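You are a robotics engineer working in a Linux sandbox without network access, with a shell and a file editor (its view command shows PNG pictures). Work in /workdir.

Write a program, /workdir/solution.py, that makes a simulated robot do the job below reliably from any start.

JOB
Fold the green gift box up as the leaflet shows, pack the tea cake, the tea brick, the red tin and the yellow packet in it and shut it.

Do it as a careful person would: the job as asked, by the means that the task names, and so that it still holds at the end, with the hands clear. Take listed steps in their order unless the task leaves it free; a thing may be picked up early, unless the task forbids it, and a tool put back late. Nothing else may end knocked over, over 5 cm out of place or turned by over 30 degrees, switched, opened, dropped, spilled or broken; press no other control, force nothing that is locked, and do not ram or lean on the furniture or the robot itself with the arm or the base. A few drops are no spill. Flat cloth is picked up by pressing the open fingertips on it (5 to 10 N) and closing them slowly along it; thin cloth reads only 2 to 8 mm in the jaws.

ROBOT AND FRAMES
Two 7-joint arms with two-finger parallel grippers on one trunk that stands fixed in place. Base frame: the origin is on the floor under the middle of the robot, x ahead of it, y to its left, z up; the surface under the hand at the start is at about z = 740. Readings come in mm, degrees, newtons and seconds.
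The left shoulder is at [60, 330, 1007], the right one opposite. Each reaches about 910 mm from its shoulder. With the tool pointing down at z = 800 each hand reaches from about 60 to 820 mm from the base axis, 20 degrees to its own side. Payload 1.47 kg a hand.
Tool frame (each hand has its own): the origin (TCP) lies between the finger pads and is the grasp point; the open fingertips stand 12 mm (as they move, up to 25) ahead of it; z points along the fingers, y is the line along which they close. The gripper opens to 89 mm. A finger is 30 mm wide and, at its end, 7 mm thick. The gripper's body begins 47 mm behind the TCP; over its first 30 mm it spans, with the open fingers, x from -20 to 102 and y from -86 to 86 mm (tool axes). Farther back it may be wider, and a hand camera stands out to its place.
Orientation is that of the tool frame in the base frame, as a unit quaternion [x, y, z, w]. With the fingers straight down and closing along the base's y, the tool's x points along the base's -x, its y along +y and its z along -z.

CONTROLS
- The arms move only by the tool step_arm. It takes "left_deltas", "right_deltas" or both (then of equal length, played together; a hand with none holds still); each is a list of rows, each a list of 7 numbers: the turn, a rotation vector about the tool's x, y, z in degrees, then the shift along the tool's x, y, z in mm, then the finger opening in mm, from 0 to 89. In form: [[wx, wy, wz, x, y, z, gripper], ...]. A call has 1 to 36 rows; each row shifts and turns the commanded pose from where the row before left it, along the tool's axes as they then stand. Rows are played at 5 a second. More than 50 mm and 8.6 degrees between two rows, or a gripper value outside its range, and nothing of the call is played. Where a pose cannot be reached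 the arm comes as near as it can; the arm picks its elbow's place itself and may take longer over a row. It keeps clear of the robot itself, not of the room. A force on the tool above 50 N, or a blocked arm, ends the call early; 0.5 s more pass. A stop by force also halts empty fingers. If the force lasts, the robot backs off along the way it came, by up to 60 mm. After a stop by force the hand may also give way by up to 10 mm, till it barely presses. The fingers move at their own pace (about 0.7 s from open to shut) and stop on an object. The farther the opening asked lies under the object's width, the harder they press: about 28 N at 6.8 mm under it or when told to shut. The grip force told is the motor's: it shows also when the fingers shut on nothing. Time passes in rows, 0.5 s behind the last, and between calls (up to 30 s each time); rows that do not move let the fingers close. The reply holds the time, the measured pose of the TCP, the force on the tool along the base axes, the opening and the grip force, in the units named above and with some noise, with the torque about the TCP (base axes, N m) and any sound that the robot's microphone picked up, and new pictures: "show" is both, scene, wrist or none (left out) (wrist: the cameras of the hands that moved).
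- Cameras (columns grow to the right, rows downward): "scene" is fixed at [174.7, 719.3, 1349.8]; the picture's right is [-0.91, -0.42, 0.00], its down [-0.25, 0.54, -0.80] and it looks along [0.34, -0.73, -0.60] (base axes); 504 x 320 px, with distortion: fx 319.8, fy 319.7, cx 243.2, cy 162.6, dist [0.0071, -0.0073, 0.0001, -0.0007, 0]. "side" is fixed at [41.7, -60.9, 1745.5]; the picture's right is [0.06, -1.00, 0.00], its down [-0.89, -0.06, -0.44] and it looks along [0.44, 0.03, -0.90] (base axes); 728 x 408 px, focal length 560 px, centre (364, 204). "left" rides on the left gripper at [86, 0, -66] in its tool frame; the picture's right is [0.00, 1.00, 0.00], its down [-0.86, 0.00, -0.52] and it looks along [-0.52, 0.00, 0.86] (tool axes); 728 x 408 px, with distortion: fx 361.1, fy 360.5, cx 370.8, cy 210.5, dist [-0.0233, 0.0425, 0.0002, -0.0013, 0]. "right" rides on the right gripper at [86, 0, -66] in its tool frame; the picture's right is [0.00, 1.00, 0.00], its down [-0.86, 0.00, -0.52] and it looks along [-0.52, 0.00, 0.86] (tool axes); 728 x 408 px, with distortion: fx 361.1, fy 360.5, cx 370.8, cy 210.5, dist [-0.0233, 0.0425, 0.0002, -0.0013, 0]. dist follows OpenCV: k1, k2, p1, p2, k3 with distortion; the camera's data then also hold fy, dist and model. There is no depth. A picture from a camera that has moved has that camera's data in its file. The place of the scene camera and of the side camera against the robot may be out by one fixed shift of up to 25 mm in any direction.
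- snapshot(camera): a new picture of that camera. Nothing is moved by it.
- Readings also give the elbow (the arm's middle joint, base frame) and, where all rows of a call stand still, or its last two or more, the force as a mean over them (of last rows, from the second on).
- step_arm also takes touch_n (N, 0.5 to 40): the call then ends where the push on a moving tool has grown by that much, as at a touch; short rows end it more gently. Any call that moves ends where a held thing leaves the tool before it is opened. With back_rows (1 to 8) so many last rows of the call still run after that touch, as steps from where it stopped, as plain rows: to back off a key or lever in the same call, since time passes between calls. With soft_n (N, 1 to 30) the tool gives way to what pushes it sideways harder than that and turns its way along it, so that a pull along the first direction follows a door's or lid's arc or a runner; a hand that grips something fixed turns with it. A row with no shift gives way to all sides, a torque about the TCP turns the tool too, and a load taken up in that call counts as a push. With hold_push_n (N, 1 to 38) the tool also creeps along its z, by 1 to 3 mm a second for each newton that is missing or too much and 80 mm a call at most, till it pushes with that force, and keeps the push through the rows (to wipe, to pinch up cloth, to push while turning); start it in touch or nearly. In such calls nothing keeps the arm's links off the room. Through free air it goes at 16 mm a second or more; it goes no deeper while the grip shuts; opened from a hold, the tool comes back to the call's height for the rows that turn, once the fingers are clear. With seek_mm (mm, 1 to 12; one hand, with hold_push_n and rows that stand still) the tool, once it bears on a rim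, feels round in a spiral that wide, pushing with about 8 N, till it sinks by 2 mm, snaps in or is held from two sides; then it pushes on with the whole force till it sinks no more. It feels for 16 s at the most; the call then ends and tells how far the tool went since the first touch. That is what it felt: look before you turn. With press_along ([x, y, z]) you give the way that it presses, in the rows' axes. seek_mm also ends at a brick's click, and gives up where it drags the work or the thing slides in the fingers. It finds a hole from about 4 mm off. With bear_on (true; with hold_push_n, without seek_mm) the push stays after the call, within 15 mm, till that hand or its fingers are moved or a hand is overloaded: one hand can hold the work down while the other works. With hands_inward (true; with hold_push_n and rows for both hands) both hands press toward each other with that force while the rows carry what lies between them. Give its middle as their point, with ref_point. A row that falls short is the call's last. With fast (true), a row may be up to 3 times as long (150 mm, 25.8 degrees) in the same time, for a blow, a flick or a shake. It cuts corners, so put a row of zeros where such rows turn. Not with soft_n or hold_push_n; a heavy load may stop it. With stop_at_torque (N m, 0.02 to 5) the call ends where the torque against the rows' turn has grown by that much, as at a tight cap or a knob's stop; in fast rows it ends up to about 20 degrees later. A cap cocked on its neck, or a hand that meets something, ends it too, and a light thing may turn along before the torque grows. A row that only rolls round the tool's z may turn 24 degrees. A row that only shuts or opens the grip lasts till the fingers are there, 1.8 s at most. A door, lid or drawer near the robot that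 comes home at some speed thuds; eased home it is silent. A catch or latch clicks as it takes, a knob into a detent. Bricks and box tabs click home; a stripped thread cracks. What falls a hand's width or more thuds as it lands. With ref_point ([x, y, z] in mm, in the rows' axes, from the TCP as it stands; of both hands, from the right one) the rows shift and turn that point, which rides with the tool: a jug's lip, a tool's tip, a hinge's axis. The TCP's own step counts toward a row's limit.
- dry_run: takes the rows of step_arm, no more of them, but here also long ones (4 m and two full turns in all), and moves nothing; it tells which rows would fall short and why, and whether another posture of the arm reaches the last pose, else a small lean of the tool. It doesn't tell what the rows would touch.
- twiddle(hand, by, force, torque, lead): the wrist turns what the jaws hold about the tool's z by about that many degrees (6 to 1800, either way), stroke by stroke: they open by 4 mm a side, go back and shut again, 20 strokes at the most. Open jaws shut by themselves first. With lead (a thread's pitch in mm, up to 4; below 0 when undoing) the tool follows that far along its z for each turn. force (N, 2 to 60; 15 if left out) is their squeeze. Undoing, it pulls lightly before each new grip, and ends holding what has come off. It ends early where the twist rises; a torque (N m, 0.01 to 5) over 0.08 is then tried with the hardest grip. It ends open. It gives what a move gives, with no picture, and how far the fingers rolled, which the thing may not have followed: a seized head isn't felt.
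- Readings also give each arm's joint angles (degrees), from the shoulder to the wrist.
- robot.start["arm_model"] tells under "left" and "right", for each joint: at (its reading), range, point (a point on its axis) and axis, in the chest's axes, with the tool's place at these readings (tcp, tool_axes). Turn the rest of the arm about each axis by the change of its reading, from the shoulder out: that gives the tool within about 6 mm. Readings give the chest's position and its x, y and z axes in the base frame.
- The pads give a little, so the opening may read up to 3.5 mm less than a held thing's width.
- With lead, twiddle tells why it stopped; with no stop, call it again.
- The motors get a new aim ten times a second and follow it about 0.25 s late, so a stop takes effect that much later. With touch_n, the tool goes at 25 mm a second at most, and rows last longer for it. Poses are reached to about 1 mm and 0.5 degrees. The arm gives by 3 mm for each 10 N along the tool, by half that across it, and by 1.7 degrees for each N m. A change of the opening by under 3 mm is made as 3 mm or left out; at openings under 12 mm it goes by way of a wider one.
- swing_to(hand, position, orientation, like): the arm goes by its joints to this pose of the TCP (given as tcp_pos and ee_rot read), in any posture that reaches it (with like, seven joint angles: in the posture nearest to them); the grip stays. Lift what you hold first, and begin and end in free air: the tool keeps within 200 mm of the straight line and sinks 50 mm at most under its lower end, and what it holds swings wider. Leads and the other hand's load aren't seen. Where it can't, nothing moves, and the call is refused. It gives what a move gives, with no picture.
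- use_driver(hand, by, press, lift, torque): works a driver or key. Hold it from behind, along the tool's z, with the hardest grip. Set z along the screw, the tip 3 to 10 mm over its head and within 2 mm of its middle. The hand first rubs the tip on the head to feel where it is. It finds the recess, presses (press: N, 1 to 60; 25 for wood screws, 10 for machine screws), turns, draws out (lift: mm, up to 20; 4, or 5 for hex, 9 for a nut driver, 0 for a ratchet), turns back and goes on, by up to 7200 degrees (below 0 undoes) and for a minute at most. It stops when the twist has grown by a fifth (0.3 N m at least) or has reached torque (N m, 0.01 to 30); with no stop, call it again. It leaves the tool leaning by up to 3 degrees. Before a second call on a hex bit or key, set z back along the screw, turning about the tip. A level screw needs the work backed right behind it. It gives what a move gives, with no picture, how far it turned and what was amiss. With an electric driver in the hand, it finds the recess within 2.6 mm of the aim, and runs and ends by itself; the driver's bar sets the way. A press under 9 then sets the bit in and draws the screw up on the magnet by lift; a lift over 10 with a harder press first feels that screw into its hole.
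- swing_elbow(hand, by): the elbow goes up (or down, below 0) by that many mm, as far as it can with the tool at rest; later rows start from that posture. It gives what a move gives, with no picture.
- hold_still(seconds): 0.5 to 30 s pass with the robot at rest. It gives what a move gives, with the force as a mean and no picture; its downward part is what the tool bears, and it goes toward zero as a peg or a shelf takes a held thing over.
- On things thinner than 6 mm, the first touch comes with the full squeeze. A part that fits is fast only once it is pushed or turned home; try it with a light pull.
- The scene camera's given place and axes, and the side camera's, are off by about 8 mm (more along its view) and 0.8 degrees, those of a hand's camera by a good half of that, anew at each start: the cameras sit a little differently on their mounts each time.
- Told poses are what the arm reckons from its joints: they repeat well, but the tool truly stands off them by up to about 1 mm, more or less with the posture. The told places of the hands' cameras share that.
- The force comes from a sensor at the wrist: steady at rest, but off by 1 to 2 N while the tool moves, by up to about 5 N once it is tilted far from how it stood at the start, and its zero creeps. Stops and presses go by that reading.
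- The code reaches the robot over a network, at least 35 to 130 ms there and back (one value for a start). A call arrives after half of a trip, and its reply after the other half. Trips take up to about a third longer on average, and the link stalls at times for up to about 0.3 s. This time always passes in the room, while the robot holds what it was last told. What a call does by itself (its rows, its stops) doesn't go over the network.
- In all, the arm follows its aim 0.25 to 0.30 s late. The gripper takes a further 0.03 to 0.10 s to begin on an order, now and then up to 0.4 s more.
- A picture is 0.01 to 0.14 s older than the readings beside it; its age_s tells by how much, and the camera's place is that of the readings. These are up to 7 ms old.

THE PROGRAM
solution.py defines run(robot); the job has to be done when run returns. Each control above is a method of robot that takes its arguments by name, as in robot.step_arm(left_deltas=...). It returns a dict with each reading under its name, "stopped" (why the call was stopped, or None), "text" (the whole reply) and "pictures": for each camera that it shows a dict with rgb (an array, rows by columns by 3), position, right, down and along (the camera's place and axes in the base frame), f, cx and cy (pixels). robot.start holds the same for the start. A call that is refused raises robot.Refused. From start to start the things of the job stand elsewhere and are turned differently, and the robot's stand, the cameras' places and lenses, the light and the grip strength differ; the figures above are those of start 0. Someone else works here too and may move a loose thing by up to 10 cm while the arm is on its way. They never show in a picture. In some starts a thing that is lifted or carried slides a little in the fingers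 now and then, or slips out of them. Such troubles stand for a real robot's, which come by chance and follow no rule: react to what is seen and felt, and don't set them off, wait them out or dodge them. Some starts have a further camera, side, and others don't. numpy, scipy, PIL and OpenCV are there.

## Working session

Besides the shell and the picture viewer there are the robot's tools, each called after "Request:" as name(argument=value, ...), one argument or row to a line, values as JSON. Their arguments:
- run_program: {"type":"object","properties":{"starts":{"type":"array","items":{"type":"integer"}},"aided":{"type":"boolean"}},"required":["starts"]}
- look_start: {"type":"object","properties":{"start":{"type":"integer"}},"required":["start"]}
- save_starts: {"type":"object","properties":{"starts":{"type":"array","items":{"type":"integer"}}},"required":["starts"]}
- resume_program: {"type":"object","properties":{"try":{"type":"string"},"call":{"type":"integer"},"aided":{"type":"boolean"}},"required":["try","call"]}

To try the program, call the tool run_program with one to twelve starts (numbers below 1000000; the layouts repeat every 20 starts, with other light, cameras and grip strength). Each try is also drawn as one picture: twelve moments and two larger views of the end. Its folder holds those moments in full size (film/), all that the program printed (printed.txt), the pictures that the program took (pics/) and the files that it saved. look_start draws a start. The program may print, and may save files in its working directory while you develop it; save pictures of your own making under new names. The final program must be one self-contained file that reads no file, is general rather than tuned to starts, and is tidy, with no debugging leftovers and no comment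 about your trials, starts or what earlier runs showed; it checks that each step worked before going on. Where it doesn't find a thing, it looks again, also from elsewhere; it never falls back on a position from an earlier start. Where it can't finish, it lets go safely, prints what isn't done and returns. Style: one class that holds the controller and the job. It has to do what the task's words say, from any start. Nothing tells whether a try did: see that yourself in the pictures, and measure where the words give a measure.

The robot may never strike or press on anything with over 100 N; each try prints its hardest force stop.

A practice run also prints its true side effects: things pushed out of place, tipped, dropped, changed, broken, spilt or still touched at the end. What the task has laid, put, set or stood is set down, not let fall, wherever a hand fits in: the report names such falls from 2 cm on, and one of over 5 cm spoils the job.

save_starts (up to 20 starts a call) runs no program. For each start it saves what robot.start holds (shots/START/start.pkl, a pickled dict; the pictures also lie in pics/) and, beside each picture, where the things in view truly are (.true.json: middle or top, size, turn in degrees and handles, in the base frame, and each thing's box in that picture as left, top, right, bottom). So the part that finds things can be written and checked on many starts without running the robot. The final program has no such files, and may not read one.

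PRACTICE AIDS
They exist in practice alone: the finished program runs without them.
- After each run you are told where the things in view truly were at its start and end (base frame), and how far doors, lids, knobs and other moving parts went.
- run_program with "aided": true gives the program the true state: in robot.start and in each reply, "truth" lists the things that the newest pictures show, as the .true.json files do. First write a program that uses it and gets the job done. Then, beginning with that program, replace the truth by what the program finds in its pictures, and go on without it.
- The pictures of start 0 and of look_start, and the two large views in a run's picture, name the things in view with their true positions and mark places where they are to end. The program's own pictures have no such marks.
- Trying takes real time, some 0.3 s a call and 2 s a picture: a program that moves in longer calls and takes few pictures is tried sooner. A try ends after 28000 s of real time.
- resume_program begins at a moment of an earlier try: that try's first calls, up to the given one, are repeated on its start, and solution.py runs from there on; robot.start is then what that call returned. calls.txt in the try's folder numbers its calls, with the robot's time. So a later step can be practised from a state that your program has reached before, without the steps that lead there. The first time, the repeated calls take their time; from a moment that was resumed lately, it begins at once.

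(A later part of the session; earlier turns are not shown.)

```bash
cd /workdir && cat src/20_arm*
```

```text
class GiftBoxJob:
    """The controller of both arms and the job."""

    def __init__(self, robot):
        self.robot = robot
        self.state = robot.start
        self.table = 740.0
        self.origin, self.yaw = np.zeros(2), 0.0
        self.folds = {name: 0.0 for name in PANELS if name != "floor"}
        self.leaflet, self.table_edge = None, 0.0
        self.teas, self.set_down, self.sights = {}, {}, []
        self.tints, self.mounts = {}, {hand: np.zeros(6) for hand in HANDS}
        self.chain = {hand: self.read_chain(hand) for hand in HANDS}
        self.gap = {hand: float(np.clip(self.state[hand + "_gripper_width"], 0, 89)) for hand in HANDS}
        self.aimed = {hand: self.measured(hand) for hand in HANDS}
        self.flipped = {hand: False for hand in HANDS}
        self.zero = {hand: np.zeros(3) for hand in HANDS}
        self.corners = np.zeros((1, 3))

    # ---- readings and frames

    def measured(self, hand):
        return (np.array(self.state[hand + "_tcp_pos"], float),
                Rotation.from_quat(self.state[hand + "_ee_rot"]).as_matrix())

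    def joints(self, hand):
        return np.array(self.state[hand + "_joint angles"], float)

    def width(self, hand):
        return self.state[hand + "_gripper_width"]

    def force(self, hand):
        """The force on the tool along the box's axes."""
        return turn(Z, -self.yaw) @ (np.array(self.state[hand + "_ft_force"]) - self.zero[hand])

    def to_base(self, points):
        return np.asarray(points, float) @ turn(Z, self.yaw).T + [*self.origin, self.table]

    def to_box(self, points):
        return (np.asarray(points, float) - [*self.origin, self.table]) @ turn(Z, self.yaw)

    def tcp_of(self, pose, flipped):
        axes = turn(Z, self.yaw) @ pose.axes * ([-1, -1, 1] if flipped else 1)
        return self.to_base(pose.tip) - axes[:, 2] * tip_lead(pose.gap), axes, pose.gap

    def pose(self, hand, aimed=True):
        """The commanded or the measured pose of a hand in the box frame."""
        tcp, axes = self.aimed[hand] if aimed else self.measured(hand)
        tip = self.to_box(tcp + axes[:, 2] * tip_lead(self.gap[hand]))
        return Pose(tip, turn(Z, -self.yaw) @ axes * ([-1, -1, 1] if self.flipped[hand] else 1), self.gap[hand])

    # ---- arm model

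    def read_chain(self, hand):
        model = self.state["arm_model"][hand] if "arm_model" in self.state else ARM[hand]
        chest, place = np.array(self.state["chest axes"]).T, np.array(self.state["chest position"])
        axes = np.array([unit(chest @ axis) for axis in model["axis"]])
        return {"at": np.array(model["at"]), "range": np.array(model["range"]), "axes": axes,
                "cross": np.array([np.cross(np.eye(3), axis) for axis in axes]),
                "points": np.array(model["point"]) @ chest.T + place,
                "tcp": chest @ model["tcp"] + place, "tool": chest @ np.array(model["tool_axes"]).T}

    def forward(self, hand, joints):
        """For rows of joint angles: the TCP, the tool's axes and each joint's point and axis."""
        chain, count = self.chain[hand], len(joints)
        turned, shift = np.tile(np.eye(3), (count, 1, 1)), np.zeros((count, 3))
        angles = np.radians(joints - chain["at"])[:, :, None, None]
        steps = np.eye(3) + np.sin(angles) * chain["cross"] + (1 - np.cos(angles)) * (chain["cross"] @ chain["cross"])
        points, axes = np.empty((count, 7, 3)), np.empty((count, 7, 3))
        for i in range(7):
            points[:, i], axes[:, i] = turned @ chain["points"][i] + shift, turned @ chain["axes"][i]
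            turned = turned @ steps[:, i]
            shift = points[:, i] - turned @ chain["points"][i]
        return turned @ chain["tcp"] + shift, turned @ chain["tool"], points, axes

    def solve(self, hand, joints, tcp, axes, rounds=3):
        """Moves rows of joint angles the shortest way to a pose, as the robot does; also gives what is left over."""
        for _ in range(rounds):
            at, tool, points, hinges = self.forward(hand, joints)
            error = np.hstack([(tcp - at) / 300, Rotation.from_matrix(axes @ tool.transpose(0, 2, 1)).as_rotvec()])
            jacobian = np.concatenate([np.cross(hinges, at[:, None] - points) / 300, hinges], axis=2)
            step = jacobian @ np.linalg.solve(jacobian.transpose(0, 2, 1) @ jacobian + 1e-4 * np.eye(6), error[..., None])
            step = np.degrees(step[..., 0])
            joints = joints + step / np.maximum(1, np.abs(step).max(axis=1, keepdims=True) / 20)
        return joints, 300 * np.abs(error).max(axis=1)

    def follow(self, hand, joints, track):
        """The joint angles along a track (steps, candidates, 7) and each candidate's room to its limits in degrees."""
        trail, room = [joints], np.full(len(joints), 90.0)
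        low, high = self.chain[hand]["range"].T
        for tcp, axes, _ in track:
            joints, miss = self.solve(hand, joints, tcp, axes)
            room = np.min([room, (joints - low).min(axis=1), (high - joints).min(axis=1), joints[:, 3] - 25,
                           45 - np.abs(joints - trail[-1]).max(axis=1), np.where(miss < 3, 90, -miss)], axis=0)
            trail.append(joints)
        return np.array(trail[1:]), room

    def give(self, hand, force):
        """How far beyond a thing the hand has to aim to push it with this force (box frame)."""
        tcp, _, points, hinges = self.forward(hand, self.joints(hand)[None])
        levers = np.cross(hinges[0, :4], tcp[0] - points[0, :4]) @ turn(Z, self.yaw)
        return (0.21 * np.eye(3) + 1.08e-6 * levers.T @ levers) @ force

    def spheres(self, hand, joints, gap):
        """Balls that cover the hand and the arm, for rows of joint angles: their middles and radii."""
        tcp, tool, points, _ = self.forward(hand, joints)
        balls = np.array(HAND_BALLS + [ball for side in (-1, 1) for ball in (
            (0, side * (gap / 2 + 3), 5, 17), (0, side * (gap / 2 + 8), -22, 18), (0, side * (40 + gap / 3), -46 - gap / 5, 17))])
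        on_hand = tcp[:, None] + balls[:, :3] @ tool.transpose(0, 2, 1)
        share = np.linspace(0, 1, 7)[:, None]
        forearm = points[:, None, 5] + share * (points[:, None, 3] - points[:, None, 5])
        upper = points[:, None, 3] + share[1:6] * (points[:, None, 1] - points[:, None, 3])
        return np.concatenate([on_hand, forearm, upper], axis=1), np.r_[balls[:, 3], 56, 60, [66] * 10]

    def clearance(self, hand, joints, gap):
        """For rows of joint angles: the least distance to the leaflet, and of the hand's body to the table, the box and the teas."""
        middles, radii = self.spheres(hand, joints, gap)
        body, bulk = middles[:, radii > 20], radii[radii > 20] - 10
        things = np.vstack([self.to_base(self.corners), *([*seen.spot, self.table + 28] for seen in self.teas.values())])
        return min((self.from_leaflet(middles) - radii).min(), (body[..., 2] - self.table - bulk).min(),
                   (np.linalg.norm(body[:, :8, None] - things, axis=3) - bulk[:8, None]).min())

    def apart(self, hand, joints, gap, other_joints=None, other_gap=None):
        """The least distance between the arms over rows of joint angles; the other arm stays put if none are given."""
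        other = OTHER[hand]
        if other_joints is None:
            other_joints, other_gap = self.joints(other)[None], self.gap[other]
        (ours, radii), (theirs, their_radii) = self.spheres(hand, joints, gap), self.spheres(other, other_joints, other_gap)
        return (np.linalg.norm(ours[:, :, None] - theirs[:, None], axis=3) - radii[:, None] - their_radii).min()

    def from_leaflet(self, points):
        """Distance of points (base frame) from the leaflet and its stand."""
        if self.leaflet is None:
            return np.full(points.shape[:-1], 1e3)
        local = (points - [*self.leaflet.spot, self.table]) @ turn(Z, self.leaflet.heading)
        outside = np.stack([local[..., 2] * sind(LEAFLET_LEAN) - local[..., 0] * cosd(LEAFLET_LEAN),
                            np.abs(local[..., 1]) - LEAFLET_WIDTH / 2, local[..., 2] - LEAFLET_HEIGHT], axis=-1)
        return np.linalg.norm(np.maximum(outside, 0), axis=-1) + np.minimum(outside.max(axis=-1), 0)

    # ---- motion

    @staticmethod
    def row_count(start, goal, step, swing):
        angle = np.degrees(Rotation.from_matrix(start[1].T @ goal[1]).magnitude())
        return int(max(np.linalg.norm(goal[0] - start[0]) / step, angle / swing)) + 1

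    @staticmethod
    def between(start, goal, count):
        spin = Rotation.from_matrix(start[1].T @ goal[1]).as_rotvec()
        return [(start[0] + share * (goal[0] - start[0]), start[1] @ Rotation.from_rotvec(share * spin).as_matrix(), goal[2])
                for share in np.arange(1, count + 1) / count]

    def track(self, start, goals, step=45.0, swing=8.0):
        """Cuts straight moves between TCP poses into rows of at most so many mm and degrees."""
        return [row for a, b in zip([start, *goals], goals) for row in self.between(a, b, self.row_count(a, b, step, swing))]

    def present(self, hand):
        return (*self.aimed[hand], self.gap[hand])

    def play(self, tracks, carrying=False, **options):
        """Plays equally long tracks of TCP poses for one hand or both; tells whether they ran to their end."""
        first, slips = 0, 0
        while first < max(map(len, tracks.values())):
            deltas = {}
            for hand, track in tracks.items():
                rows = deltas[hand + "_deltas"] = []
                for goal in track[first:first + 36]:
                    last = self.aimed[hand]
                    spin = Rotation.from_matrix(last[1].T @ goal[1]).as_rotvec(degrees=True)
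                    shift = last[1].T @ (goal[0] - last[0])
                    spin, shift = spin / max(1, np.linalg.norm(spin) / 8.5), shift / max(1, np.linalg.norm(shift) / 49)
                    self.aimed[hand] = last[0] + last[1] @ shift, last[1] @ Rotation.from_rotvec(spin, degrees=True).as_matrix()
                    self.gap[hand] = float(np.clip(goal[2], 0, 89))
                    rows.append([*map(float, spin), *map(float, shift), self.gap[hand]])
            self.state = self.robot.step_arm(**deltas, **options)
            stop = self.state["stopped"] or ""
            if not stop and "out of reach" not in self.state["text"]:
                first += 36
                continue
            self.aimed.update({hand: self.measured(hand) for hand in tracks})
            if "touch_n" not in options: log("CUT", [l[-110:] for l in self.state["text"].split("\n") if "out of reach" in l], self.state["stopped"]) #D
            # Card that a finger merely lets go of counts as a lost thing too, which is no reason to stop.
            row = re.search(r"row (\d+)", stop)
            if carrying or "left the tool" not in stop or slips > 5:
                return False
            first, slips = first + (max(int(row[1]) - 1, 0) if row else len(rows) - 1), slips + 1
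        return True

    def move_both(self, ways, step=45.0, swing=8.0, **options):
        """Moves hands together through their way points in the box frame; tells whether they got to the last."""
        goals = {hand: [self.present(hand)] + [self.tcp_of(pose, self.flipped[hand]) for pose in way] for hand, way in ways.items()}
        counts = np.max([[self.row_count(a, b, step, swing) for a, b in zip(poses, poses[1:])] for poses in goals.values()], axis=0)
        return self.play({hand: [row for a, b, count in zip(poses, poses[1:], counts) for row in self.between(a, b, count)]
                          for hand, poses in goals.items()}, **options)

    def move(self, hand, way, **options):
        return self.move_both({hand: way}, **options)

    def shift(self, hand, by, gap=None, **options):
        now = self.pose(hand)
        return self.move(hand, [Pose(now.tip + by, now.axes, now.gap if gap is None else gap)], **options)

    def rest(self, hand, rows=2):
        self.move(hand, [self.pose(hand)] * rows)

    # ---- getting from place to place

    def headroom(self):
        """The height at which the TCP passes over everything but the leaflet."""
        return self.table + max(150, self.corners[:, 2].max() + 60)

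    def raised(self, pose):
        return (np.array([*pose[0][:2], max(pose[0][2], self.headroom())]), *pose[1:])

    def postures(self, hand, tcp, axes):
        """Joint angles that reach a pose, with the elbow from upright to well out."""
        reach = tcp - self.chain[hand]["points"][0]
        bearing = np.degrees(np.arctan2(reach[1], reach[0])) * (1 if hand == "right" else -1)
        seeds = np.array([[bearing + out, lift, -out, 120, wrist, 60, 0]
                          for out, lift, wrist in ((0, 5, 0), (65, -20, -20), (75, -50, -50))], float)
        _, tool, _, hinges = self.forward(hand, seeds)
        seeds[:, 6] = np.degrees(np.arctan2((np.cross(tool[:, :, 0], axes[:, 0]) * hinges[:, 6]).sum(axis=1), tool[:, :, 0] @ axes[:, 0]))
        joints, miss = self.solve(hand, seeds, tcp, axes, 20)
        joints[:, 6] = wrap(joints[:, 6])
        return joints[miss < 3]

    def plans(self, hand, way, flips=(False, True)):
        """The postures in which an arm can work through way points, best first."""
        found, gap = [], max(pose.gap for pose in way)
        for flipped in flips:
            goals = [self.tcp_of(pose, flipped) for pose in way]
            goals.insert(0, self.raised(goals[0]))
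            seeds = self.postures(hand, *goals[0][:2])
            if len(seeds):
                trails, room = self.follow(hand, seeds, self.track(goals[0], goals))
                marks = np.cumsum([self.row_count(a, b, 45, 8) for a, b in zip([goals[0], *goals], goals)]) - 1
                for i, joints in enumerate(seeds):
                    merit = min(room[i], self.clearance(hand, trails[:, i], gap), 25) - np.abs(joints - self.joints(hand)).max() / 80
                    found.append(Plan(merit, hand, flipped, way[0], gap, trails[marks, i]))
        return sorted(found, key=lambda plan: -plan.merit)

    def best_plan(self, ways, hands=HANDS, flips=(False, True)):
        """The best plan for any of these hands and ways, and its way; each way comes with a handicap, the least first."""
        found = []
        for handicap, way in ways:
            if any(entry[0] > 24 - handicap for entry in found):
                break
            found += [(plan.merit - handicap, plan, way) for hand in hands for plan in self.plans(hand, way, flips)[:1]]
        merit, plan, way = max(found, key=lambda entry: entry[0], default=(0, None, None))
        if plan is None or plan.merit < -6:
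            raise Failure("no arm reaches the place for the next step")
        log("plan", plan.hand, "%.0f" % plan.merit, plan.flipped, round(plan.merit - merit)) if merit < 18 else 0 #D
        return plan, way

    def best_pair(self, choices):
        """The best plans for both hands to work together, and their ways.

        A choice holds ways for one hand and ways for the other, each under a label; earlier ones are preferred.
        """
        found = []
        for (rank, (first_ways, second_ways)), hand in product(enumerate(choices), HANDS):
            if any(entry[0] > 22 - 3 * rank for entry in found):
                break
            firsts, seconds = ([(plan, index, label) for index, (label, way) in enumerate(ways) for plan in self.plans(arm, way)[:4]
                                if plan.merit > -10] for arm, ways in ((hand, first_ways), (OTHER[hand], second_ways)))
            for (first, i, first_label), (second, j, second_label) in product(firsts, seconds):
                trail = first.trail if len(first.trail) == len(second.trail) else first.trail[-1:]
                apart = self.apart(hand, trail, first.gap, second.trail, second.gap)
                merit = min(first.merit, second.merit, apart - 5) + (first.merit + second.merit + min(apart, 80)) / 20
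                found.append((merit - i - j - 3 * rank, (first, second), (first_label, second_label), (round(apart), rank, i, j)))
        merit, plans, labels, info = max(found, key=lambda entry: entry[0], default=(-99, None, None, 0))
        log("pair %.0f" % merit, plans and (plans[0].hand, round(plans[0].merit), round(plans[1].merit), *info)) #D
        if merit < -12:
            raise Failure("the arms don't reach the places for the next step together")
        return plans, labels

    @staticmethod
    def resting(roll, outward=0):
        """Joint angles that hold a hand high up at its own side."""
        return np.array([-10 - outward, -20, 0, 130, 0, 70, roll], float)

    def room_along(self, hand, stops, gap):
        """The least distance to anything while an arm swings through these postures."""
        trail = np.vstack([np.linspace(a, b, 14) for a, b in zip([self.joints(hand), *stops], stops)])[2:-1]
        middles, radii = self.spheres(hand, trail, gap)
        above = (middles[:, :, 2] - radii).min() - (self.headroom() - 85)
        return min(self.clearance(hand, trail, gap), self.apart(hand, trail, gap) - 10, above)

    def rise(self, hand):
        if self.aimed[hand][0][2] < self.headroom() - 5:
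            self.play({hand: self.track(self.present(hand), [self.raised(self.present(hand))])})

    def travel(self, plan, alone=True):
        """Goes over the top to where a plan begins; a hand that works alone sends the other out of its way."""
        hand, goal = plan.hand, plan.trail[0]
        self.rise(hand)
        direct = np.vstack([np.linspace(self.joints(hand), goal, 10)[3:], plan.trail])
        if alone and self.apart(hand, direct, max(plan.gap, self.gap[hand])) < 30:
            self.park(OTHER[hand], plan)
        before, after = self.resting(self.joints(hand)[6]), self.resting(goal[6])
        higher = [self.solve(hand, joints[None], at[0] + 110 * Z, axes[0], 8)[0][0] for joints in (self.joints(hand), goal)
                  for at, axes, _, _ in [self.forward(hand, joints[None])]]
        routes = [[], higher[1:], higher, [before], [after], [before, after], [after, higher[1]], [higher[0], before, after, higher[1]]]
        for stop in max(routes, key=lambda stops: min(self.room_along(hand, stops + [goal], self.gap[hand]), 25) - 2 * len(stops)):
            self.swing(hand, stop)
        self.swing(hand, goal, self.raised(self.tcp_of(plan.start, plan.flipped)))
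        self.flipped[hand] = plan.flipped
        if not self.move(hand, [plan.start] * 4):
            raise Failure(f"the {hand} hand was stopped on its way")
        log("arrived", hand, self.measured(hand)[0] - self.aimed[hand][0]) if np.linalg.norm(self.measured(hand)[0] - self.aimed[hand][0]) > 1.5 else 0 #D
        log("posture", hand, self.joints(hand) - plan.trail[1]) if np.abs(self.joints(hand) - plan.trail[1]).max() > 10 else 0 #D
        self.zero[hand], self.aimed[hand] = np.array(self.state[hand + "_ft_force"]), self.measured(hand)
        return hand

    def swing(self, hand, joints, target=None):
        """Takes an arm by its joints to a posture; if that is refused, the hand goes there in a straight line."""
        tcp, axes = target[:2] if target else (part[0] for part in self.forward(hand, joints[None])[:2])
        if np.abs(joints - self.joints(hand)).max() < 3:
            return
        try:
            self.state = self.robot.swing_to(hand=hand, position=tcp.tolist(), like=joints.tolist(),
                                             orientation=Rotation.from_matrix(axes).as_quat().tolist())
        except self.robot.Refused as refusal:
            log("swing refused", str(refusal)[:150]) #D
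            self.play({hand: self.track(self.present(hand), [(tcp, axes, self.gap[hand])])})
        self.aimed[hand] = self.measured(hand)

    def park(self, hand, plan=None):
        """Takes a hand out of the way to its own side, farther out if the other hand's plan needs it."""
        self.rise(hand)
        for outward in (0, 20, 40):
            joints = self.resting(self.joints(hand)[6], outward)
            if plan is None or self.apart(hand, joints[None], self.gap[hand], plan.trail, plan.gap) > 40:
                break
        self.swing(hand, joints)
```

```bash
cd /workdir && cat src/24_vision* src/25_see*
```

```text
    # ---- pictures

    def sight(self, hand):
        """Takes a picture with a hand's camera."""
        picture = self.robot.snapshot(camera=hand)["pictures"][hand]
        lens = np.array([[picture["f"], 0, picture["cx"]], [0, picture.get("fy", picture["f"]), picture["cy"]], [0, 0, 1]])
        rgb = cv2.undistort(np.ascontiguousarray(picture["rgb"]), lens, np.array(picture.get("dist", [0] * 5), float)).astype(np.float32)
        if hand not in self.tints:
            lit = rgb[rgb.sum(axis=2) > 120]
            by_warmth = lit[np.argsort(lit[:, 0] / (lit[:, 1] + 1))]
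            self.tints[hand] = (WOOD / np.median(by_warmth[len(lit) * 5 // 10:len(lit) * 9 // 10], axis=0)).astype(np.float32)
        rgb *= self.tints[hand]
        clear = cv2.erode((rgb.max(axis=2) > 45).astype(np.float32), np.ones((7, 7)), borderValue=0)
        sight = Sight(hand, rgb, clear, lens, np.array(picture["position"], float),
                      np.column_stack([picture["right"], picture["down"], picture["along"]]))
        middles, radii = self.spheres(OTHER[hand], self.joints(OTHER[hand])[None], self.gap[OTHER[hand]])
        for point, radius in zip(self.in_camera(sight, middles[0]), radii):
            if point[2] > radius:
                cv2.circle(clear, np.round(self.pixels(sight, point)).astype(int).tolist(), int(1.2 * radius * lens[0, 0] / point[2]), 0, -1)
        return sight

    def in_camera(self, sight, points, mount=None):
        """Points of the base frame in a camera's frame; a mount is the camera's shift and turn from its told place."""
        mount = self.mounts[sight.hand] if mount is None else mount
        return ((points - sight.place) @ sight.axes - mount[:3]) @ Rotation.from_rotvec(mount[3:], degrees=True).as_matrix()

    @staticmethod
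    def pixels(sight, points):
        return points[..., :2] / np.maximum(points[..., 2:], 1) * np.diag(sight.lens)[:2] + sight.lens[:2, 2]

    def coloured(self, sights, colour, points):
        """How much of a colour the pictures show at a grid of points; nearer cameras count more."""
        amount, weight = 0, 1e-3
        for sight in sights:
            seen = self.in_camera(sight, points)
            where = self.pixels(sight, seen).astype(np.float32)
            worth = cv2.remap(sight.clear, where, None, cv2.INTER_LINEAR) * (400 / np.maximum(seen[..., 2], 100)) ** 4
            amount, weight = amount + worth * colour(cv2.remap(sight.rgb, where, None, cv2.INTER_LINEAR)), weight + worth
        return (amount / weight).astype(np.float32)

    def search(self, sights, colour, pattern, size, heights, headings, middle=(600, 0), extent=(450, 700), grain=2.0):
        """Looks within so far of a spot for a pattern of a size, whose colour shows at all these heights over the table."""
        xs, ys = (np.arange(at - far, at + far, grain) for at, far in zip(middle, extent))
        amount = np.min([self.coloured(sights, colour, np.stack(np.broadcast_arrays(xs[:, None], ys, self.table + height), axis=-1))
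                         for height in heights], axis=0)
        best = Match(-1, None, 0)
        across = grain * np.arange(-int(size / grain), int(size / grain) + 1)
        for heading in headings:
            inside, outside = pattern(across[:, None] * cosd(heading) + across * sind(heading), across * cosd(heading) - across[:, None] * sind(heading))
            scores = cv2.filter2D(amount, -1, (inside / inside.sum() - outside / outside.sum()).astype(np.float32), borderType=cv2.BORDER_CONSTANT)
            i, j = np.unravel_index(scores.argmax(), scores.shape)
            if scores[i, j] > best.score:
                best = Match(float(scores[i, j]), np.array([xs[i], ys[j]]), float(heading))
        return best

    @staticmethod
    def faces(folds):
        """Each panel's corners on its inner and its outer face (box frame), with the creases at these angles."""
        frames, faces = {"floor": (np.eye(3), np.zeros(3))}, []
        for name, (parent, outline) in PANELS.items():
            corners = np.c_[outline, np.full(len(outline), CARD / 2)]
            if parent:
                (axes, shift), bent = frames[parent], turn(corners[0] - corners[-1], folds[name])
                frames[name] = axes @ bent, shift + axes @ (corners[0] - bent @ corners[0])
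            axes, shift = frames[name]
            faces.append(corners @ axes.T + shift + np.array([1, -1])[:, None, None] * CARD / 2 * axes[:, 2])
        return sorted(faces, key=lambda pair: pair[..., 2].mean())

    def placed(self, points, values):
        """Points of the box in the base frame, with the box where the values have it."""
        return points @ turn(Z, values["yaw"]).T + [values["x"], values["y"], self.table]

    def drawn(self, sight, shrink, values):
        """How green each pixel of a shrunk picture would be; the card's cut edges are not green."""
        faces = self.faces(values)
        mount = np.array([values.get(i, known) for i, known in enumerate(self.mounts[sight.hand])])
        points = self.in_camera(sight, self.placed(np.vstack([pair.reshape(-1, 3) for pair in faces]), values), mount)
        pixels = np.round(16 * np.clip((self.pixels(sight, points) + 0.5) * 3 / shrink - 0.5, -1e5, 1e5)).astype(np.int32)
        size = np.array(sight.clear.shape) // shrink
        image, first = np.zeros(3 * size, np.uint8), 0
        for pair in faces:
            inner, outer = slice(first, first + len(pair[0])), slice(first + len(pair[0]), first + 2 * len(pair[0]))
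            first = outer.stop
            near, far = (inner, outer) if (points[outer][0] - points[inner][0]) @ points[inner][0] > 0 else (outer, inner)
            if pair[..., 2].max() > 2 * CARD:
                cv2.fillPoly(image, [pixels[far]], 0, shift=4)
            cv2.fillPoly(image, [pixels[near]], 255, shift=4)
        return cv2.resize(image, size[::-1].tolist(), interpolation=cv2.INTER_AREA).astype(np.float32) / 255

    def without_teas(self, sight, values):
        """Where a picture is clear and shows neither a tea nor, once packing has begun, the inside of the box."""
        clear, cube = sight.clear.copy(), np.array(list(product((-1, 1), (-1, 1), (0, 1))))
        blocks = [cube * [30, 30, 24] + [*seen.spot, self.table] for seen in self.teas.values()]
        if self.set_down:
            blocks.append(self.placed(cube * [72, 68, 24], values))
        for points in (self.in_camera(sight, block) for block in blocks):
            if points[:, 2].min() > 30:
                cv2.fillConvexPoly(clear, cv2.convexHull(np.round(self.pixels(sight, points)).astype(np.int32)), 0)
        return clear

    def comparer(self, sights, shrink, about):
        """A function that tells, pixel by pixel, how the box as some values describe it differs from the shrunk pictures."""
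        def shrunk(image):
            rows, columns = np.array(image.shape) // shrink
            return cv2.resize(image[:rows * shrink, :columns * shrink], (int(columns), int(rows)), interpolation=cv2.INTER_AREA)

        seen = [(shrunk(greenness(sight.rgb) * clear), shrunk(clear)) for sight in sights for clear in [self.without_teas(sight, about)]]
        return lambda values: np.concatenate([cv2.GaussianBlur(self.drawn(sight, shrink, values) * clear - green, (0, 0), 1).ravel()
                                              for sight, (green, clear) in zip(sights, seen)])

    def belief(self):
        return {"x": self.origin[0], "y": self.origin[1], "yaw": self.yaw, **self.folds}

    def believe(self, values):
        self.origin, self.yaw = np.array([values["x"], values["y"]]), values["yaw"]
        self.folds = {name: values[name] for name in self.folds}
        self.corners = np.vstack([np.linspace(inner, np.roll(inner, 1, axis=0), 4, endpoint=False).reshape(-1, 3)
                                  for inner, _ in self.faces(self.folds)])

    def expect(self, folds):
        self.believe({**self.belief(), **folds})

    def fitted(self, sights, values, doubts, shrinks):
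        """Adjusts the values that are in doubt (by so much each) till the box looks as in the pictures."""
        names, doubt = list(doubts), np.array(list(doubts.values()), float)
        nudge = np.array([{"x": 0.6, "y": 0.6, "yaw": 0.2, 0: 0.6, 1: 0.6, 2: 1, 3: 0.1, 4: 0.1, 5: 0.15}.get(name, 1.2) for name in names])
        first = numbers = np.array([values[name] for name in names], float)
        for shrink in shrinks:
            compare = self.comparer(sights, shrink, {**values, **dict(zip(names, numbers))})

            def misses(numbers):
                return compare({**values, **dict(zip(names, numbers))})

            for _ in range(3 if shrink < 8 else 8):
                slopes = np.array([(misses(numbers + step) - misses(numbers - step)) / (2 * step.sum()) for step in np.diag(nudge * shrink)])
                change = np.linalg.solve(slopes @ slopes.T * shrink + np.diag(doubt ** -2),
                                         slopes @ misses(numbers) * shrink + (numbers - first) / doubt ** 2)
                numbers = numbers - change
                if np.abs(change / nudge).max() < 0.4 * shrink:
                    break
        return {**values, **dict(zip(names, numbers))}

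    def likeliest(self, sights, values, grid, shrink):
        """Tries every combination of some values on a grid, and keeps the one that looks most as in the pictures."""
        compare = self.comparer(sights, shrink, values)
        return min(({**values, **dict(zip(grid, numbers))} for numbers in product(*grid.values())), key=lambda tried:
                   shrink * (compare(tried) ** 2).sum() + sum(abs(tried[name] - values[name]) for name in grid) / 20)

    def misfit(self, sights, values):
        """The share of the box's picture, and of a margin round it, that is not as the values have it."""
        near = np.concatenate([cv2.dilate(self.drawn(sight, 2, values), np.ones((9, 9))).ravel() for sight in sights])
        return (self.comparer(sights, 2, values)(values) ** 2 * near).sum() / (near.sum() + 1)

    # ---- looking

    def view(self, hand, target, roll=0.0, sideways=25.0, distance=350.0, alone=True):
        """Brings a hand's camera over a spot on the table (base frame); the hand is rolled and leans to its own side."""
        side, ways = 1 if hand == "left" else -1, []
        for handicap, forward in zip(range(0, 10, 2), (-8, 0, 10, 20, 30)):
            axes = turn(Z, -self.yaw) @ turn(X, -side * sideways) @ turn(Y, -forward) @ aim(-Z, turn(Z, side * roll) @ -X)
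            ways.append((handicap, [Pose(self.to_box([*target, self.table]) + axes @ [0.23 * distance, 0, -distance], axes, 89)]))
        self.travel(self.best_plan(ways, [hand], [False])[0], alone)

    def overview(self, x, y):
        """Pictures from high over the table, so far ahead and so far to either side."""
        for hand, side in zip(HANDS, (1, -1)):
            self.view(hand, (x, side * y), 0, 0, 400, hand == HANDS[0])
        return [self.sight(hand) for hand in HANDS]

    def box_middle(self):
        return self.to_base((self.corners.min(axis=0) + self.corners.max(axis=0)) / 2)[:2]

    def box_sights(self, roll=0.0):
        for hand in HANDS:
            self.view(hand, self.box_middle(), roll, alone=hand == HANDS[0])
        return [self.sight(hand) for hand in HANDS]

    def note_leaflet(self, sights):
        seen = self.search(sights, whiteness, leaflet_pattern, 290, [CARD], range(-40, 41, 2), (750, 0), (400, 600), 4)
        if seen.score > (0.7 if self.leaflet else 0.4):
            self.leaflet = seen

    def survey(self):
        """Finds the blank, the leaflet, the table's edge and height and the teas, and learns how the cameras sit."""
        for x, y in OVERVIEWS:
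            sights = self.overview(x, y)
            blank = self.search(sights, greenness, blank_pattern, 380, [CARD], range(0, 360, 5), grain=5)
            if blank.score < 0.5:
                continue
            self.expect({"x": blank.spot[0], "y": blank.spot[1], "yaw": blank.heading})
            for hand, roll in product(HANDS, (-70, 70)):
                self.view(hand, self.box_middle(), roll, 10)
                sights.append(self.sight(hand))
            self.note_leaflet(sights)
            self.feel_table()
            if self.calibrate(sights):
                self.note_leaflet(sights)
                self.table_edge = self.search(sights, woodness, edge_pattern, 510, [0], [0], (300, 0), (250, 500), 4).spot[0]
                for tea in TEAS:
                    self.spot_tea(tea, sights)
                log("survey", self.table, self.table_edge, self.leaflet, self.mounts) #D
                return self.look()
        raise Failure("the flat gift box was not found")

    def feel_table(self):
        """Learns the table's height from a touch on the box's floor."""
        plan, (over, down) = self.best_plan([(lean / 3, [self.pressing(CARD * Z, turn(Z, -self.yaw) @ -X, lean, lift) for lift in (30, 0)])
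                                             for lean in (0, 12, 24)])
        hand = self.travel(plan)
        if self.move(hand, [down._replace(tip=down.tip - 25 * Z)], step=3, touch_n=4):
            raise Failure("the table was not felt")
        self.table += self.pose(hand, aimed=False).tip[2] - down.tip[2]
        self.let_go(hand)

    def calibrate(self, sights):
        """Learns each camera's mount from its pictures of the flat blank; tells whether they all agree."""
        turned = self.to_base([0, 136, 0])
        for start in (self.belief(), {**self.belief(), "x": turned[0], "y": turned[1], "yaw": self.yaw + 180}):
            misfits = []
            for hand in HANDS:
                own = [sight for sight in sights if sight.hand == hand]
                start = self.fitted(own, {**start, **dict.fromkeys(MOUNT_DOUBT, 0)}, {**PLACE_DOUBT, **MOUNT_DOUBT}, (8, 4, 2, 1))
                self.mounts[hand] = np.array([start[i] for i in MOUNT_DOUBT])
                misfits.append(self.misfit(own, start))
            log("calibrate %.4f %.4f" % tuple(misfits)) #D
            if max(misfits) < 0.01:
                self.believe(start)
                return True
        return False

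    def measure(self, sights, values, doubtful):
        """Fits the box to the pictures; each group of doubtful creases may be bent by any amount."""
        values = self.fitted(sights, values, PLACE_DOUBT, (8, 4))
        for _ in range(2):
            for group in doubtful:
                values = self.likeliest(sights, values, dict.fromkeys(group, range(0, 121, 5 * len(group))), 2 if len(group) == 1 else 4)
            values = self.fitted(sights, values, {**PLACE_DOUBT, **{name: 10 for group in doubtful for name in group}}, (4, 2))
        return self.fitted(sights, values, {**PLACE_DOUBT, **{name: 3 for name in self.folds if values[name] > 0}}, (1,))

    def look(self, *doubtful):
        """Measures where the box stands, how far its creases are bent and where the teas in sight are."""
        for roll in (0, 50, -40):
            sights, before = self.box_sights(roll), self.belief()
            values = self.measure(sights, before, doubtful)
            if self.misfit(sights, values) > 0.015:
                around = {name: before[name] + np.arange(-3, 4) * step for name, step in (("x", 35), ("y", 35), ("yaw", 12))}
                values = self.measure(sights, self.likeliest(sights, before, around, 8), [*doubtful, *([name] for name in self.folds)])
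            self.compare_truth("look", sights, values) #D
            if self.misfit(sights, values) < 0.06:
                self.believe(values)
                self.note_leaflet(sights)
                for tea in TEAS:
                    if tea.name in self.teas and not self.set_down.get(tea.name):
                        self.spot_tea(tea, sights, self.teas[tea.name].spot, (140, 140))
                self.sights = sights
                return
        raise Failure("the box can't be made out")

    def confirm(self, hand):
        """Makes sure, from where a hand hovers, that the box still stands about where it was seen, and follows a small shift."""
        sights = [self.sight(hand)]
        values = self.fitted(sights, self.belief(), {"x": 3, "y": 3, "yaw": 1}, (8, 4, 2))
        self.compare_truth("hover", sights, values) #D
        near = np.array([*self.pose(hand).tip[:2], 0])
        shift = np.linalg.norm(self.placed(near, values) - self.to_base(near))
        if shift > 12 or self.misfit(sights, values) > 0.08:
            raise Failure("the box has moved")
        if shift > 4:
            self.believe(values)

    def spot_tea(self, tea, sights, middle=(600, 0), extent=(450, 700), grain=2.0):
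        """Looks for a tea on the table or on the card and notes where it is; tells whether it was seen."""
        signs = [(tea.colour, rim_pattern(tea), [CARD, tea.height], tea.symmetry or 1, 0.4)]
        if tea.colour is woodness:
            signs = [(woodness, rim_pattern(tea), [tea.height + CARD], 180, 0.6), (ink, brick_pattern, [tea.height], 360, 0.22)]
        for colour, pattern, heights, period, least in signs:
            seen = self.search(sights, colour, pattern, 48, heights, np.arange(0, period, 4 * grain), middle, extent, grain)
            self.compare_tea(tea, seen, least) #D
            if seen.score > least:
                self.teas[tea.name] = seen
                return True
        return False

    def find_tea(self, tea):
        """Looks all over the table for a tea."""
        if not self.spot_tea(tea, self.box_sights()) and not any(self.spot_tea(tea, self.overview(x, y)) for x, y in OVERVIEWS):
            raise Failure(f"the {tea.name} was not found")
```

```bash
cd /workdir && cat src/28_hold* src/30_fold*
```

```text
    # ---- holding and sliding the box

    @staticmethod
    def pressing(spot, away, lean, lift=0.0, gap=60):
        """Open fingertips on the card at a spot, or so high over it, with the hand leaning one way."""
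        return Pose(spot + (15 * sind(lean) + lift) * Z, aim(-cosd(lean) * Z - sind(lean) * away, away), gap)

    def press(self, hand, down, force):
        """Sets a hovering hand on the card and pushes with a force (box frame)."""
        self.move(hand, [down._replace(tip=down.tip + 8 * Z)], step=25)
        self.move(hand, [down._replace(tip=down.tip + lift) for lift in (3 * Z, self.give(hand, force))], step=4)
        self.rep('press', [hand], []) #D
        if self.state["stopped"] or self.force(hand)[2] < -0.4 * force[2]:
            raise Failure("the box is not under the hand as it should be")

    def hold_down(self, choices, force, gap=60):
        """One hand presses the card to the table while the other goes to its work; gives that hand and its way's label.

        A choice holds a spot to press on, the way that the hand may lean and the other hand's ways.
        """
        (holder, worker), (down, label) = self.best_pair([
            ([(self.pressing(spot, away, lean, 0, gap), [self.pressing(spot, away, lean, lift, gap) for lift in (70, 0)])
              for lean in (15, 30, 0)], ways) for spot, away, ways in choices])
        self.confirm(self.travel(holder))
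        self.press(holder.hand, down, force)
        self.confirm(self.travel(worker, alone=False))
        return worker.hand, label

    def let_go(self, hand):
        now = self.pose(hand, aimed=False)
        self.move(hand, [now, Pose(now.tip + 70 * Z, now.axes, min(now.gap + 4, 89))], step=25)

    def slid(self, points, slide, share=1.0):
        """Where points of the box come to (base frame) when it is slid by x and y and turned about its middle."""
        middle = self.to_base([0, 68, 0])
        return (self.to_base(points) - middle) @ turn(Z, share * slide[2]).T + middle + share * np.array([*slide[:2], 0])

    def best_slide(self):
        """The least slide that brings every flap within easy reach and clear of the leaflet, with the box on the table."""
        edges = np.array([flap.crease + flap.length * flap.out for flap in (*SIDES, *WINGS, TUCK, INNER)]
                         + [(x, y, 0) for x in (-125, 125) for y in (-115, 115)])
        body = np.array([(x, y, 0) for x in (-85, 85) for y in (-85, 240)])
        shoulders = np.array([self.chain[hand]["points"][0, :2] for hand in HANDS])

        def cost(slide):
            points = self.slid(edges, slide)
            reach = np.linalg.norm(points[:, None, :2] - shoulders, axis=2).min(axis=1)
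            faults = [reach.max() - 665, 300 - reach.min(), 235 - points[:, 0].min(), 55 - self.from_leaflet(points).min(),
                      3 * (abs(wrap(self.yaw + slide[2], 180)) - 28), 2 * (self.table_edge + 15 - self.slid(body, slide)[:, 0].min())]
            return 10 * np.maximum(faults, 0).sum() + np.hypot(*slide[:2]) + 4 * abs(slide[2]) + 120 * any(slide)

        return min(product(range(-210, 100, 15), range(-60, 61, 30), range(-30, 31, 5)), key=cost)

    def slide_box(self, slide):
        """Slides the blank under both hands."""
        toward = turn(Z, -self.yaw) @ -X

        def way(y, lean):
            down = self.pressing(np.array([0, y, CARD]) + 25 * toward, toward, lean)
            return [down._replace(tip=down.tip + 70 * Z)] + [
                Pose(self.to_box(self.slid(down.tip, slide, share)), turn(Z, share * slide[2]) @ down.axes, down.gap) for share in np.linspace(0, 1, 5)]

        plans, ways = self.best_pair([[[(way(y, lean),) * 2 for lean in (0, 12, 24)] for y in (-20, 205)]])
        for plan, way in zip(plans, ways):
            self.confirm(self.travel(plan, alone=plan is plans[0]))
            self.press(plan.hand, way[1], -12 * Z)
        self.move_both({plan.hand: [pose._replace(tip=pose.tip + self.give(plan.hand, -12 * Z)) for pose in way[2:]]
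                        for plan, way in zip(plans, ways)}, step=8, swing=2)
        self.rep('slid', HANDS, []) #D
        for hand in HANDS:
            self.let_go(hand)
        origin = self.slid(np.zeros(3), slide)
        self.expect({"x": origin[0], "y": origin[1], "yaw": self.yaw + slide[2]})

    def leeway(self, spots, slide):
        """How far teas at these spots would be out of the way of the sliding blank, and of the fingers at its flaps."""
        swept = np.vstack([self.slid(self.corners, slide, share) for share in np.linspace(0, 1, 8)])
        fingers = self.slid(np.array([flap.crease + (flap.length + 14) * flap.out + along * np.cross(flap.out, Z)
                                      for flap in (*SIDES, *WINGS, TUCK, INNER) for along in (-25, 0, 25)]), slide)
        return np.minimum(cdist(spots, swept[:, :2]).min(axis=1) - 42, cdist(spots, fingers[:, :2]).min(axis=1) - 52)

    def in_the_way(self, slide):
        return [tea for tea in TEAS if tea.name in self.teas and self.leeway([self.teas[tea.name].spot], slide)[0] < 0]

    def has_room(self):
        slide = self.best_slide()
        return not any(slide) and not self.in_the_way(slide)

    def make_room(self):
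        """Sets teas aside that lie in the way, and slides the blank to where it can be folded."""
        slide = self.best_slide()
        log("slide", slide) #D
        for tea in self.in_the_way(slide):
            spots = self.teas[tea.name].spot + np.array(list(product(range(-200, 201, 10), repeat=2)))
            others = [seen.spot for name, seen in self.teas.items() if name != tea.name] + [self.box_middle()]
            spare = np.min([self.leeway(spots, slide) - 34, cdist(spots, others).min(axis=1) - 105, spots[:, 0] - self.table_edge - 70,
                            560 - np.abs(spots[:, 1]), self.from_leaflet(np.c_[spots, np.full(len(spots), self.table)]) - 110], axis=0)
            aside = spots[np.argmin(cdist(spots, [self.teas[tea.name].spot])[:, 0] - 10 * np.minimum(spare, 0))]
            self.carry(tea, self.to_box([*aside, self.table]), self.corners[:, 2].max() + 25, [None])
        if any(slide):
            self.slide_box(slide)

    # ---- folding

    @staticmethod
    def at_edge(flap, angle, lean, gap, below=0.0, offset=0.0):
        """An open hand, leaning outward, whose outer finger meets a flap with its pad so far past the edge."""
        radial, normal = cosd(angle) * flap.out + sind(angle) * Z, cosd(angle) * Z - sind(angle) * flap.out
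        along, across = -sind(lean) * flap.out - cosd(lean) * Z, cosd(lean) * flap.out - sind(lean) * Z
        edge = flap.crease + flap.length * radial - (1.5 if below else 0.7) * normal
        corner = edge + below * (along if angle + lean < 90 else -radial)
        return Pose(corner - across * gap / 2 + offset, aim(along, np.cross(flap.out, Z)), gap)

    def on_edge(self, hand, flap, angle, lean, gap, below, inward, upward):
        """The same, pushing toward the crease and round it with these forces."""
        force = upward * (cosd(angle) * Z - sind(angle) * flap.out) - inward * (cosd(angle) * flap.out + sind(angle) * Z)
        return self.at_edge(flap, angle, lean, gap, below, self.give(hand, force) + 0.1 * (force @ flap.out) * flap.out)

    def outline(self, flap, steps):
        """The way points of some steps (see on_edge), after one above the flap's edge."""
        return [self.at_edge(flap, 0, 6, steps[0][2], 0, 15 * flap.out + 50 * Z)] + [self.at_edge(flap, *step[:4]) for step in steps]

    def pry(self, hand, flap, lift):
        """Pushes a finger's pad against a flat flap's edge and lifts it by the friction there, so that a finger fits under it.

        Gives the flap as it was felt to lie.
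        """
        gap, (angle, lean, last_gap) = lift[0][2], lift[-1][:3]
        for push in (14, 17, 20):
            felt = flap
            self.move(hand, [self.at_edge(flap, 0, 6, gap, 0, 8 * flap.out + up * Z) for up in (4, 4, -1.5, -1.5)])
            self.move(hand, [self.at_edge(flap, 0, 6, gap, 0, -1.5 * Z)], step=4)
            for _ in range(3):
                self.move(hand, [self.on_edge(hand, felt, 0, 6, gap, 0, 16, -5)] * 3, step=4)
                self.rep('preload', [hand], []) #D
                lacking = push - self.force(hand) @ flap.out
                felt = felt._replace(crease=felt.crease - np.clip(0.4 * lacking, -2, 4) * flap.out)
                if abs(lacking) < 3:
                    break
            self.move(hand, [self.on_edge(hand, felt, *step) for step in lift], step=3.5, swing=4)
            self.rep('first', [hand], [flap.name, 'front', 'top'][:1 + 2 * (flap.name == 'inner')]) #D
            lifted = self.force(hand) @ flap.out > 4
            self.move(hand, [self.on_edge(hand, felt, angle - 15, 0.6 * lean, last_gap, 0, 3, 0),
                             self.at_edge(felt, 0.45 * angle, 0.45 * lean, last_gap, 0, 13 * flap.out)], step=9)
            if lifted:
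                return felt
        raise Failure(f"the {flap.name} slips off the finger")

    @staticmethod
    def strokes(flap, lean):
        """Steps (see on_edge) that lift a flap off the table by its edge, and then bend it over by its face."""
        gap = min(flap.length + 8, 56)
        lift = [(0, np.degrees(3.6 / gap), gap, 0, 18, -2), (8, -3, gap, 0, 21, 2), (16, -2, gap + 4, 0, 24, 4),
                (25, 3, gap + 4, 0, 21, 4), (35, 8, gap + 4, 0, 19, 4), (45, 13, gap + 4, 0, 18, 4)]
        bend = [(15, 6, gap, 10, 3, 0), (25, 8, gap, 10, 7, 2), (35, 10, 40, 10, 8, 4), (50, 12, 32, 10, 6, 4), (65, 12, 24, 10, 5, 3),
                *((angle, 12 + (lean - 12) * share, 17, 11, 0, 4 + 2 * share)
                  for angle, share in zip(np.linspace(78, flap.overfold, 6), (0.2, 0.5, 0.8, 1, 1, 1)))]
        return lift, bend

    def raise_flap(self, flap):
        """Holds the box down with one hand, while the other raises a flap and creases it, further if it sprang back too far."""
        def ways(offset):
            shifted = flap._replace(crease=flap.crease + offset, overfold=flap.overfold + 8 * (angle > 60))
            return [((shifted, lean), self.outline(shifted, sum(self.strokes(shifted, lean), []))) for lean in (16, 5, 27)]

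        angle, middle, along = self.folds[flap.name], np.array([*flap.crease[:2], CARD]), np.cross(flap.out, Z)
        hand, (flap, lean) = self.hold_down([(middle - 115 * flap.out, -flap.out, ways(0))] + [
            (middle - 98 * flap.out + 44 * way, way, ways(-24 * way)) for way in (along, -along)], 9 * flap.out - 38 * Z)
        lift, bend = self.strokes(flap, lean)
        bend = [step for step in bend if step[0] > min(angle, 70) - 25]
        if angle < 14:
            flap = self.pry(hand, flap, lift)
        self.move(hand, [self.at_edge(flap, *bend[0][:4], 10 * flap.out + up * Z) for up in (45, 0)[angle < 14:]], step=10)
        self.move(hand, [self.on_edge(hand, flap, *step) for step in bend], step=6, swing=4)
        self.rep('second', [hand], [flap.name]) #D
        self.state = self.robot.hold_still(seconds=8)
        self.move(hand, [self.at_edge(flap, *step[:4]) for step in bend[:-7:-1]] + [self.at_edge(flap, 66, 8, 30, 10, up * Z) for up in (0, 40)], step=12)
        self.let_go(OTHER[hand])
        self.expect({flap.name: 0.58 * flap.overfold})

    @staticmethod
    def ear_way(side, end, wall, overfold):
        """Way points for shut fingers to push an ear in; side and end are signs along x and y, wall is the side's angle."""
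        up, inward = cosd(wall) * side * X + sind(wall) * Z, cosd(wall) * Z - sind(wall) * side * X

        def pose(angle, clear=0.0, rise=0.0):
            along, normal = cosd(angle) * end * Y + sind(angle) * inward, cosd(angle) * inward - sind(angle) * end * Y
            roll = np.clip(angle, 45, 135) - 90
            facing = cosd(roll) * side * X + sind(roll) * end * Y
            tip = np.array([side * 86.5, end * 78.2, 1.5]) + 18 * up + 36 * along - (9 + clear) * normal
            return Pose(tip + rise * Z, aim(-Z, side * facing), 0)

        return [pose(0, 26, 50), pose(0, 26), *(pose(angle) for angle in np.linspace(0, overfold, 10)), pose(110), pose(76, 6), pose(76, 6, 55)]

    def fold_ears(self, end):
        """Turns in the two ears at the front (-1) or the back (1), as far as they aren't yet."""
        ears = {f"{name} {'back' if end > 0 else 'front'} ear": (side, self.folds[name + " side"]) for name, side in (("right", 1), ("left", -1))}
        ways = {name: self.ear_way(side, end, wall, EAR_OVERFOLD + 8 * (self.folds[name] > 60)) for name, (side, wall) in ears.items()
                if self.folds[name] < LEAST_FOLD[name]}
        hand, _ = self.hold_down([(np.array([0, 220 if end > 0 else 110, CARD]), Y, [(None, sum(ways.values(), []))])], -22 * Z)
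        for name, way in ways.items():
            self.move(hand, way[:2])
            self.move(hand, way[2:-3], step=12)
            self.rep('over', [hand], [name]) #D
            self.state = self.robot.hold_still(seconds=6)
            self.move(hand, way[-3:], step=20)
            self.expect({name: 90})
        self.let_go(OTHER[hand])

    @staticmethod
    def rolling(wall, bend):
        """The inner finger pushes the inner wall, ever nearer its edge, while the outer one stays outside the front wall.

        wall is the front wall's angle, bend that of the two creases along its top together.
        """
        def way(angle):
            return sind(angle) * Z - cosd(angle) * Y

        radius = np.interp(bend, [100, 150], [34, 43])
        pad = (FRONT.crease + 47.1 * way(wall) + 6.7 * way(wall + min(0.8 * bend, 97)) + radius * way(wall + bend)
               + 4.5 * way(wall + bend - 90) - 3 * (Y + Z))
        gap = 46 if bend < 110 else pad[1] - FRONT.crease[1] + CARD / 2
        return Pose(pad - gap / 2 * Y, aim(-Z, -X), gap)

    def fold_front(self):
        """Raises the front wall, rolls the inner wall over the ears and pinches the two together till the tabs take."""
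        wall, bend = self.folds["front"], self.folds["top"] + self.folds["inner"]
        flat = wall + bend < 40
        lift = [(angle, lean, 56, 0, push, 2 * (angle > 0)) for angle, lean, push in
                ((0, 3.7, 18), (6, -1, 20), (14, -1, 22), (25, 4, 22), (35, 9, 20), (45, 15, 20), (56, 22, 20))]
        up = [self.at_edge(FRONT._replace(length=chord), angle, 12, 40, 11) for angle, chord in
              ((9, 108), (9, 97), (14, 94), (22, 92), (35, 90), (55, 89), (75, 89))]
        begin = (22, 22) if flat else (min(wall, 80), bend)
        push = [self.rolling(*angles) for angles in np.linspace(begin, (85, np.clip(bend + 10, 45, 130)), 6)]
        roll = [self.rolling(np.interp(angle, [60, 104], [85, 90]), angle) for angle in (60, 75, 90, 104, 116, 128, 140, 150) if angle > min(bend + 10, 130)]
        outside = [push[0]._replace(tip=push[0].tip - 25 * Y + rise * Z) for rise in (62, -8)]
        way = (self.outline(INNER, lift) + up if flat else []) + outside + push + roll
        hand, _ = self.hold_down([(np.array([0, 45, CARD]), Y, [(None, way)])], -9 * Y - 36 * Z, 30)
        names = ['front', 'top', 'inner', 'right side', 'left side', 'right front ear', 'left front ear'] #D
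        if flat:
            if 2 * wall + bend < 14:
                self.pry(hand, INNER, lift)
            self.move(hand, up, step=8)
            self.rep('second', [hand], names) #D
            self.move(hand, [up[-2], up[-2]._replace(tip=up[-2].tip + 40 * Z - 15 * Y)], step=25)
        self.move(hand, outside, step=25)
        self.rep('outside', [hand], names) #D
        self.move(hand, push, step=10)
        self.rep('up', [hand], names) #D
        self.move(hand, roll[:-4], step=4) #D
        self.rep('roll', [hand], names) #D
        self.move(hand, roll[-4:], step=4)
        self.rep('roll', [hand], names) #D
        self.move(hand, [Pose(np.array([0, -83.1 + max(gap, 10) / 2, 6]), roll[0].axes, gap) for gap in (26, 26, 20, 20, 14, 14, 0, 0, 0, 0)])
        self.rep('clamp', [hand], names) #D
        self.shift(hand, 3 * Z, gap=30)
        self.shift(hand, 70 * Z)
        self.let_go(OTHER[hand])
        self.expect({"front": 90, "top": 80, "inner": 98, "right side": 89, "left side": 89, "right front ear": 90, "left front ear": 90})
```

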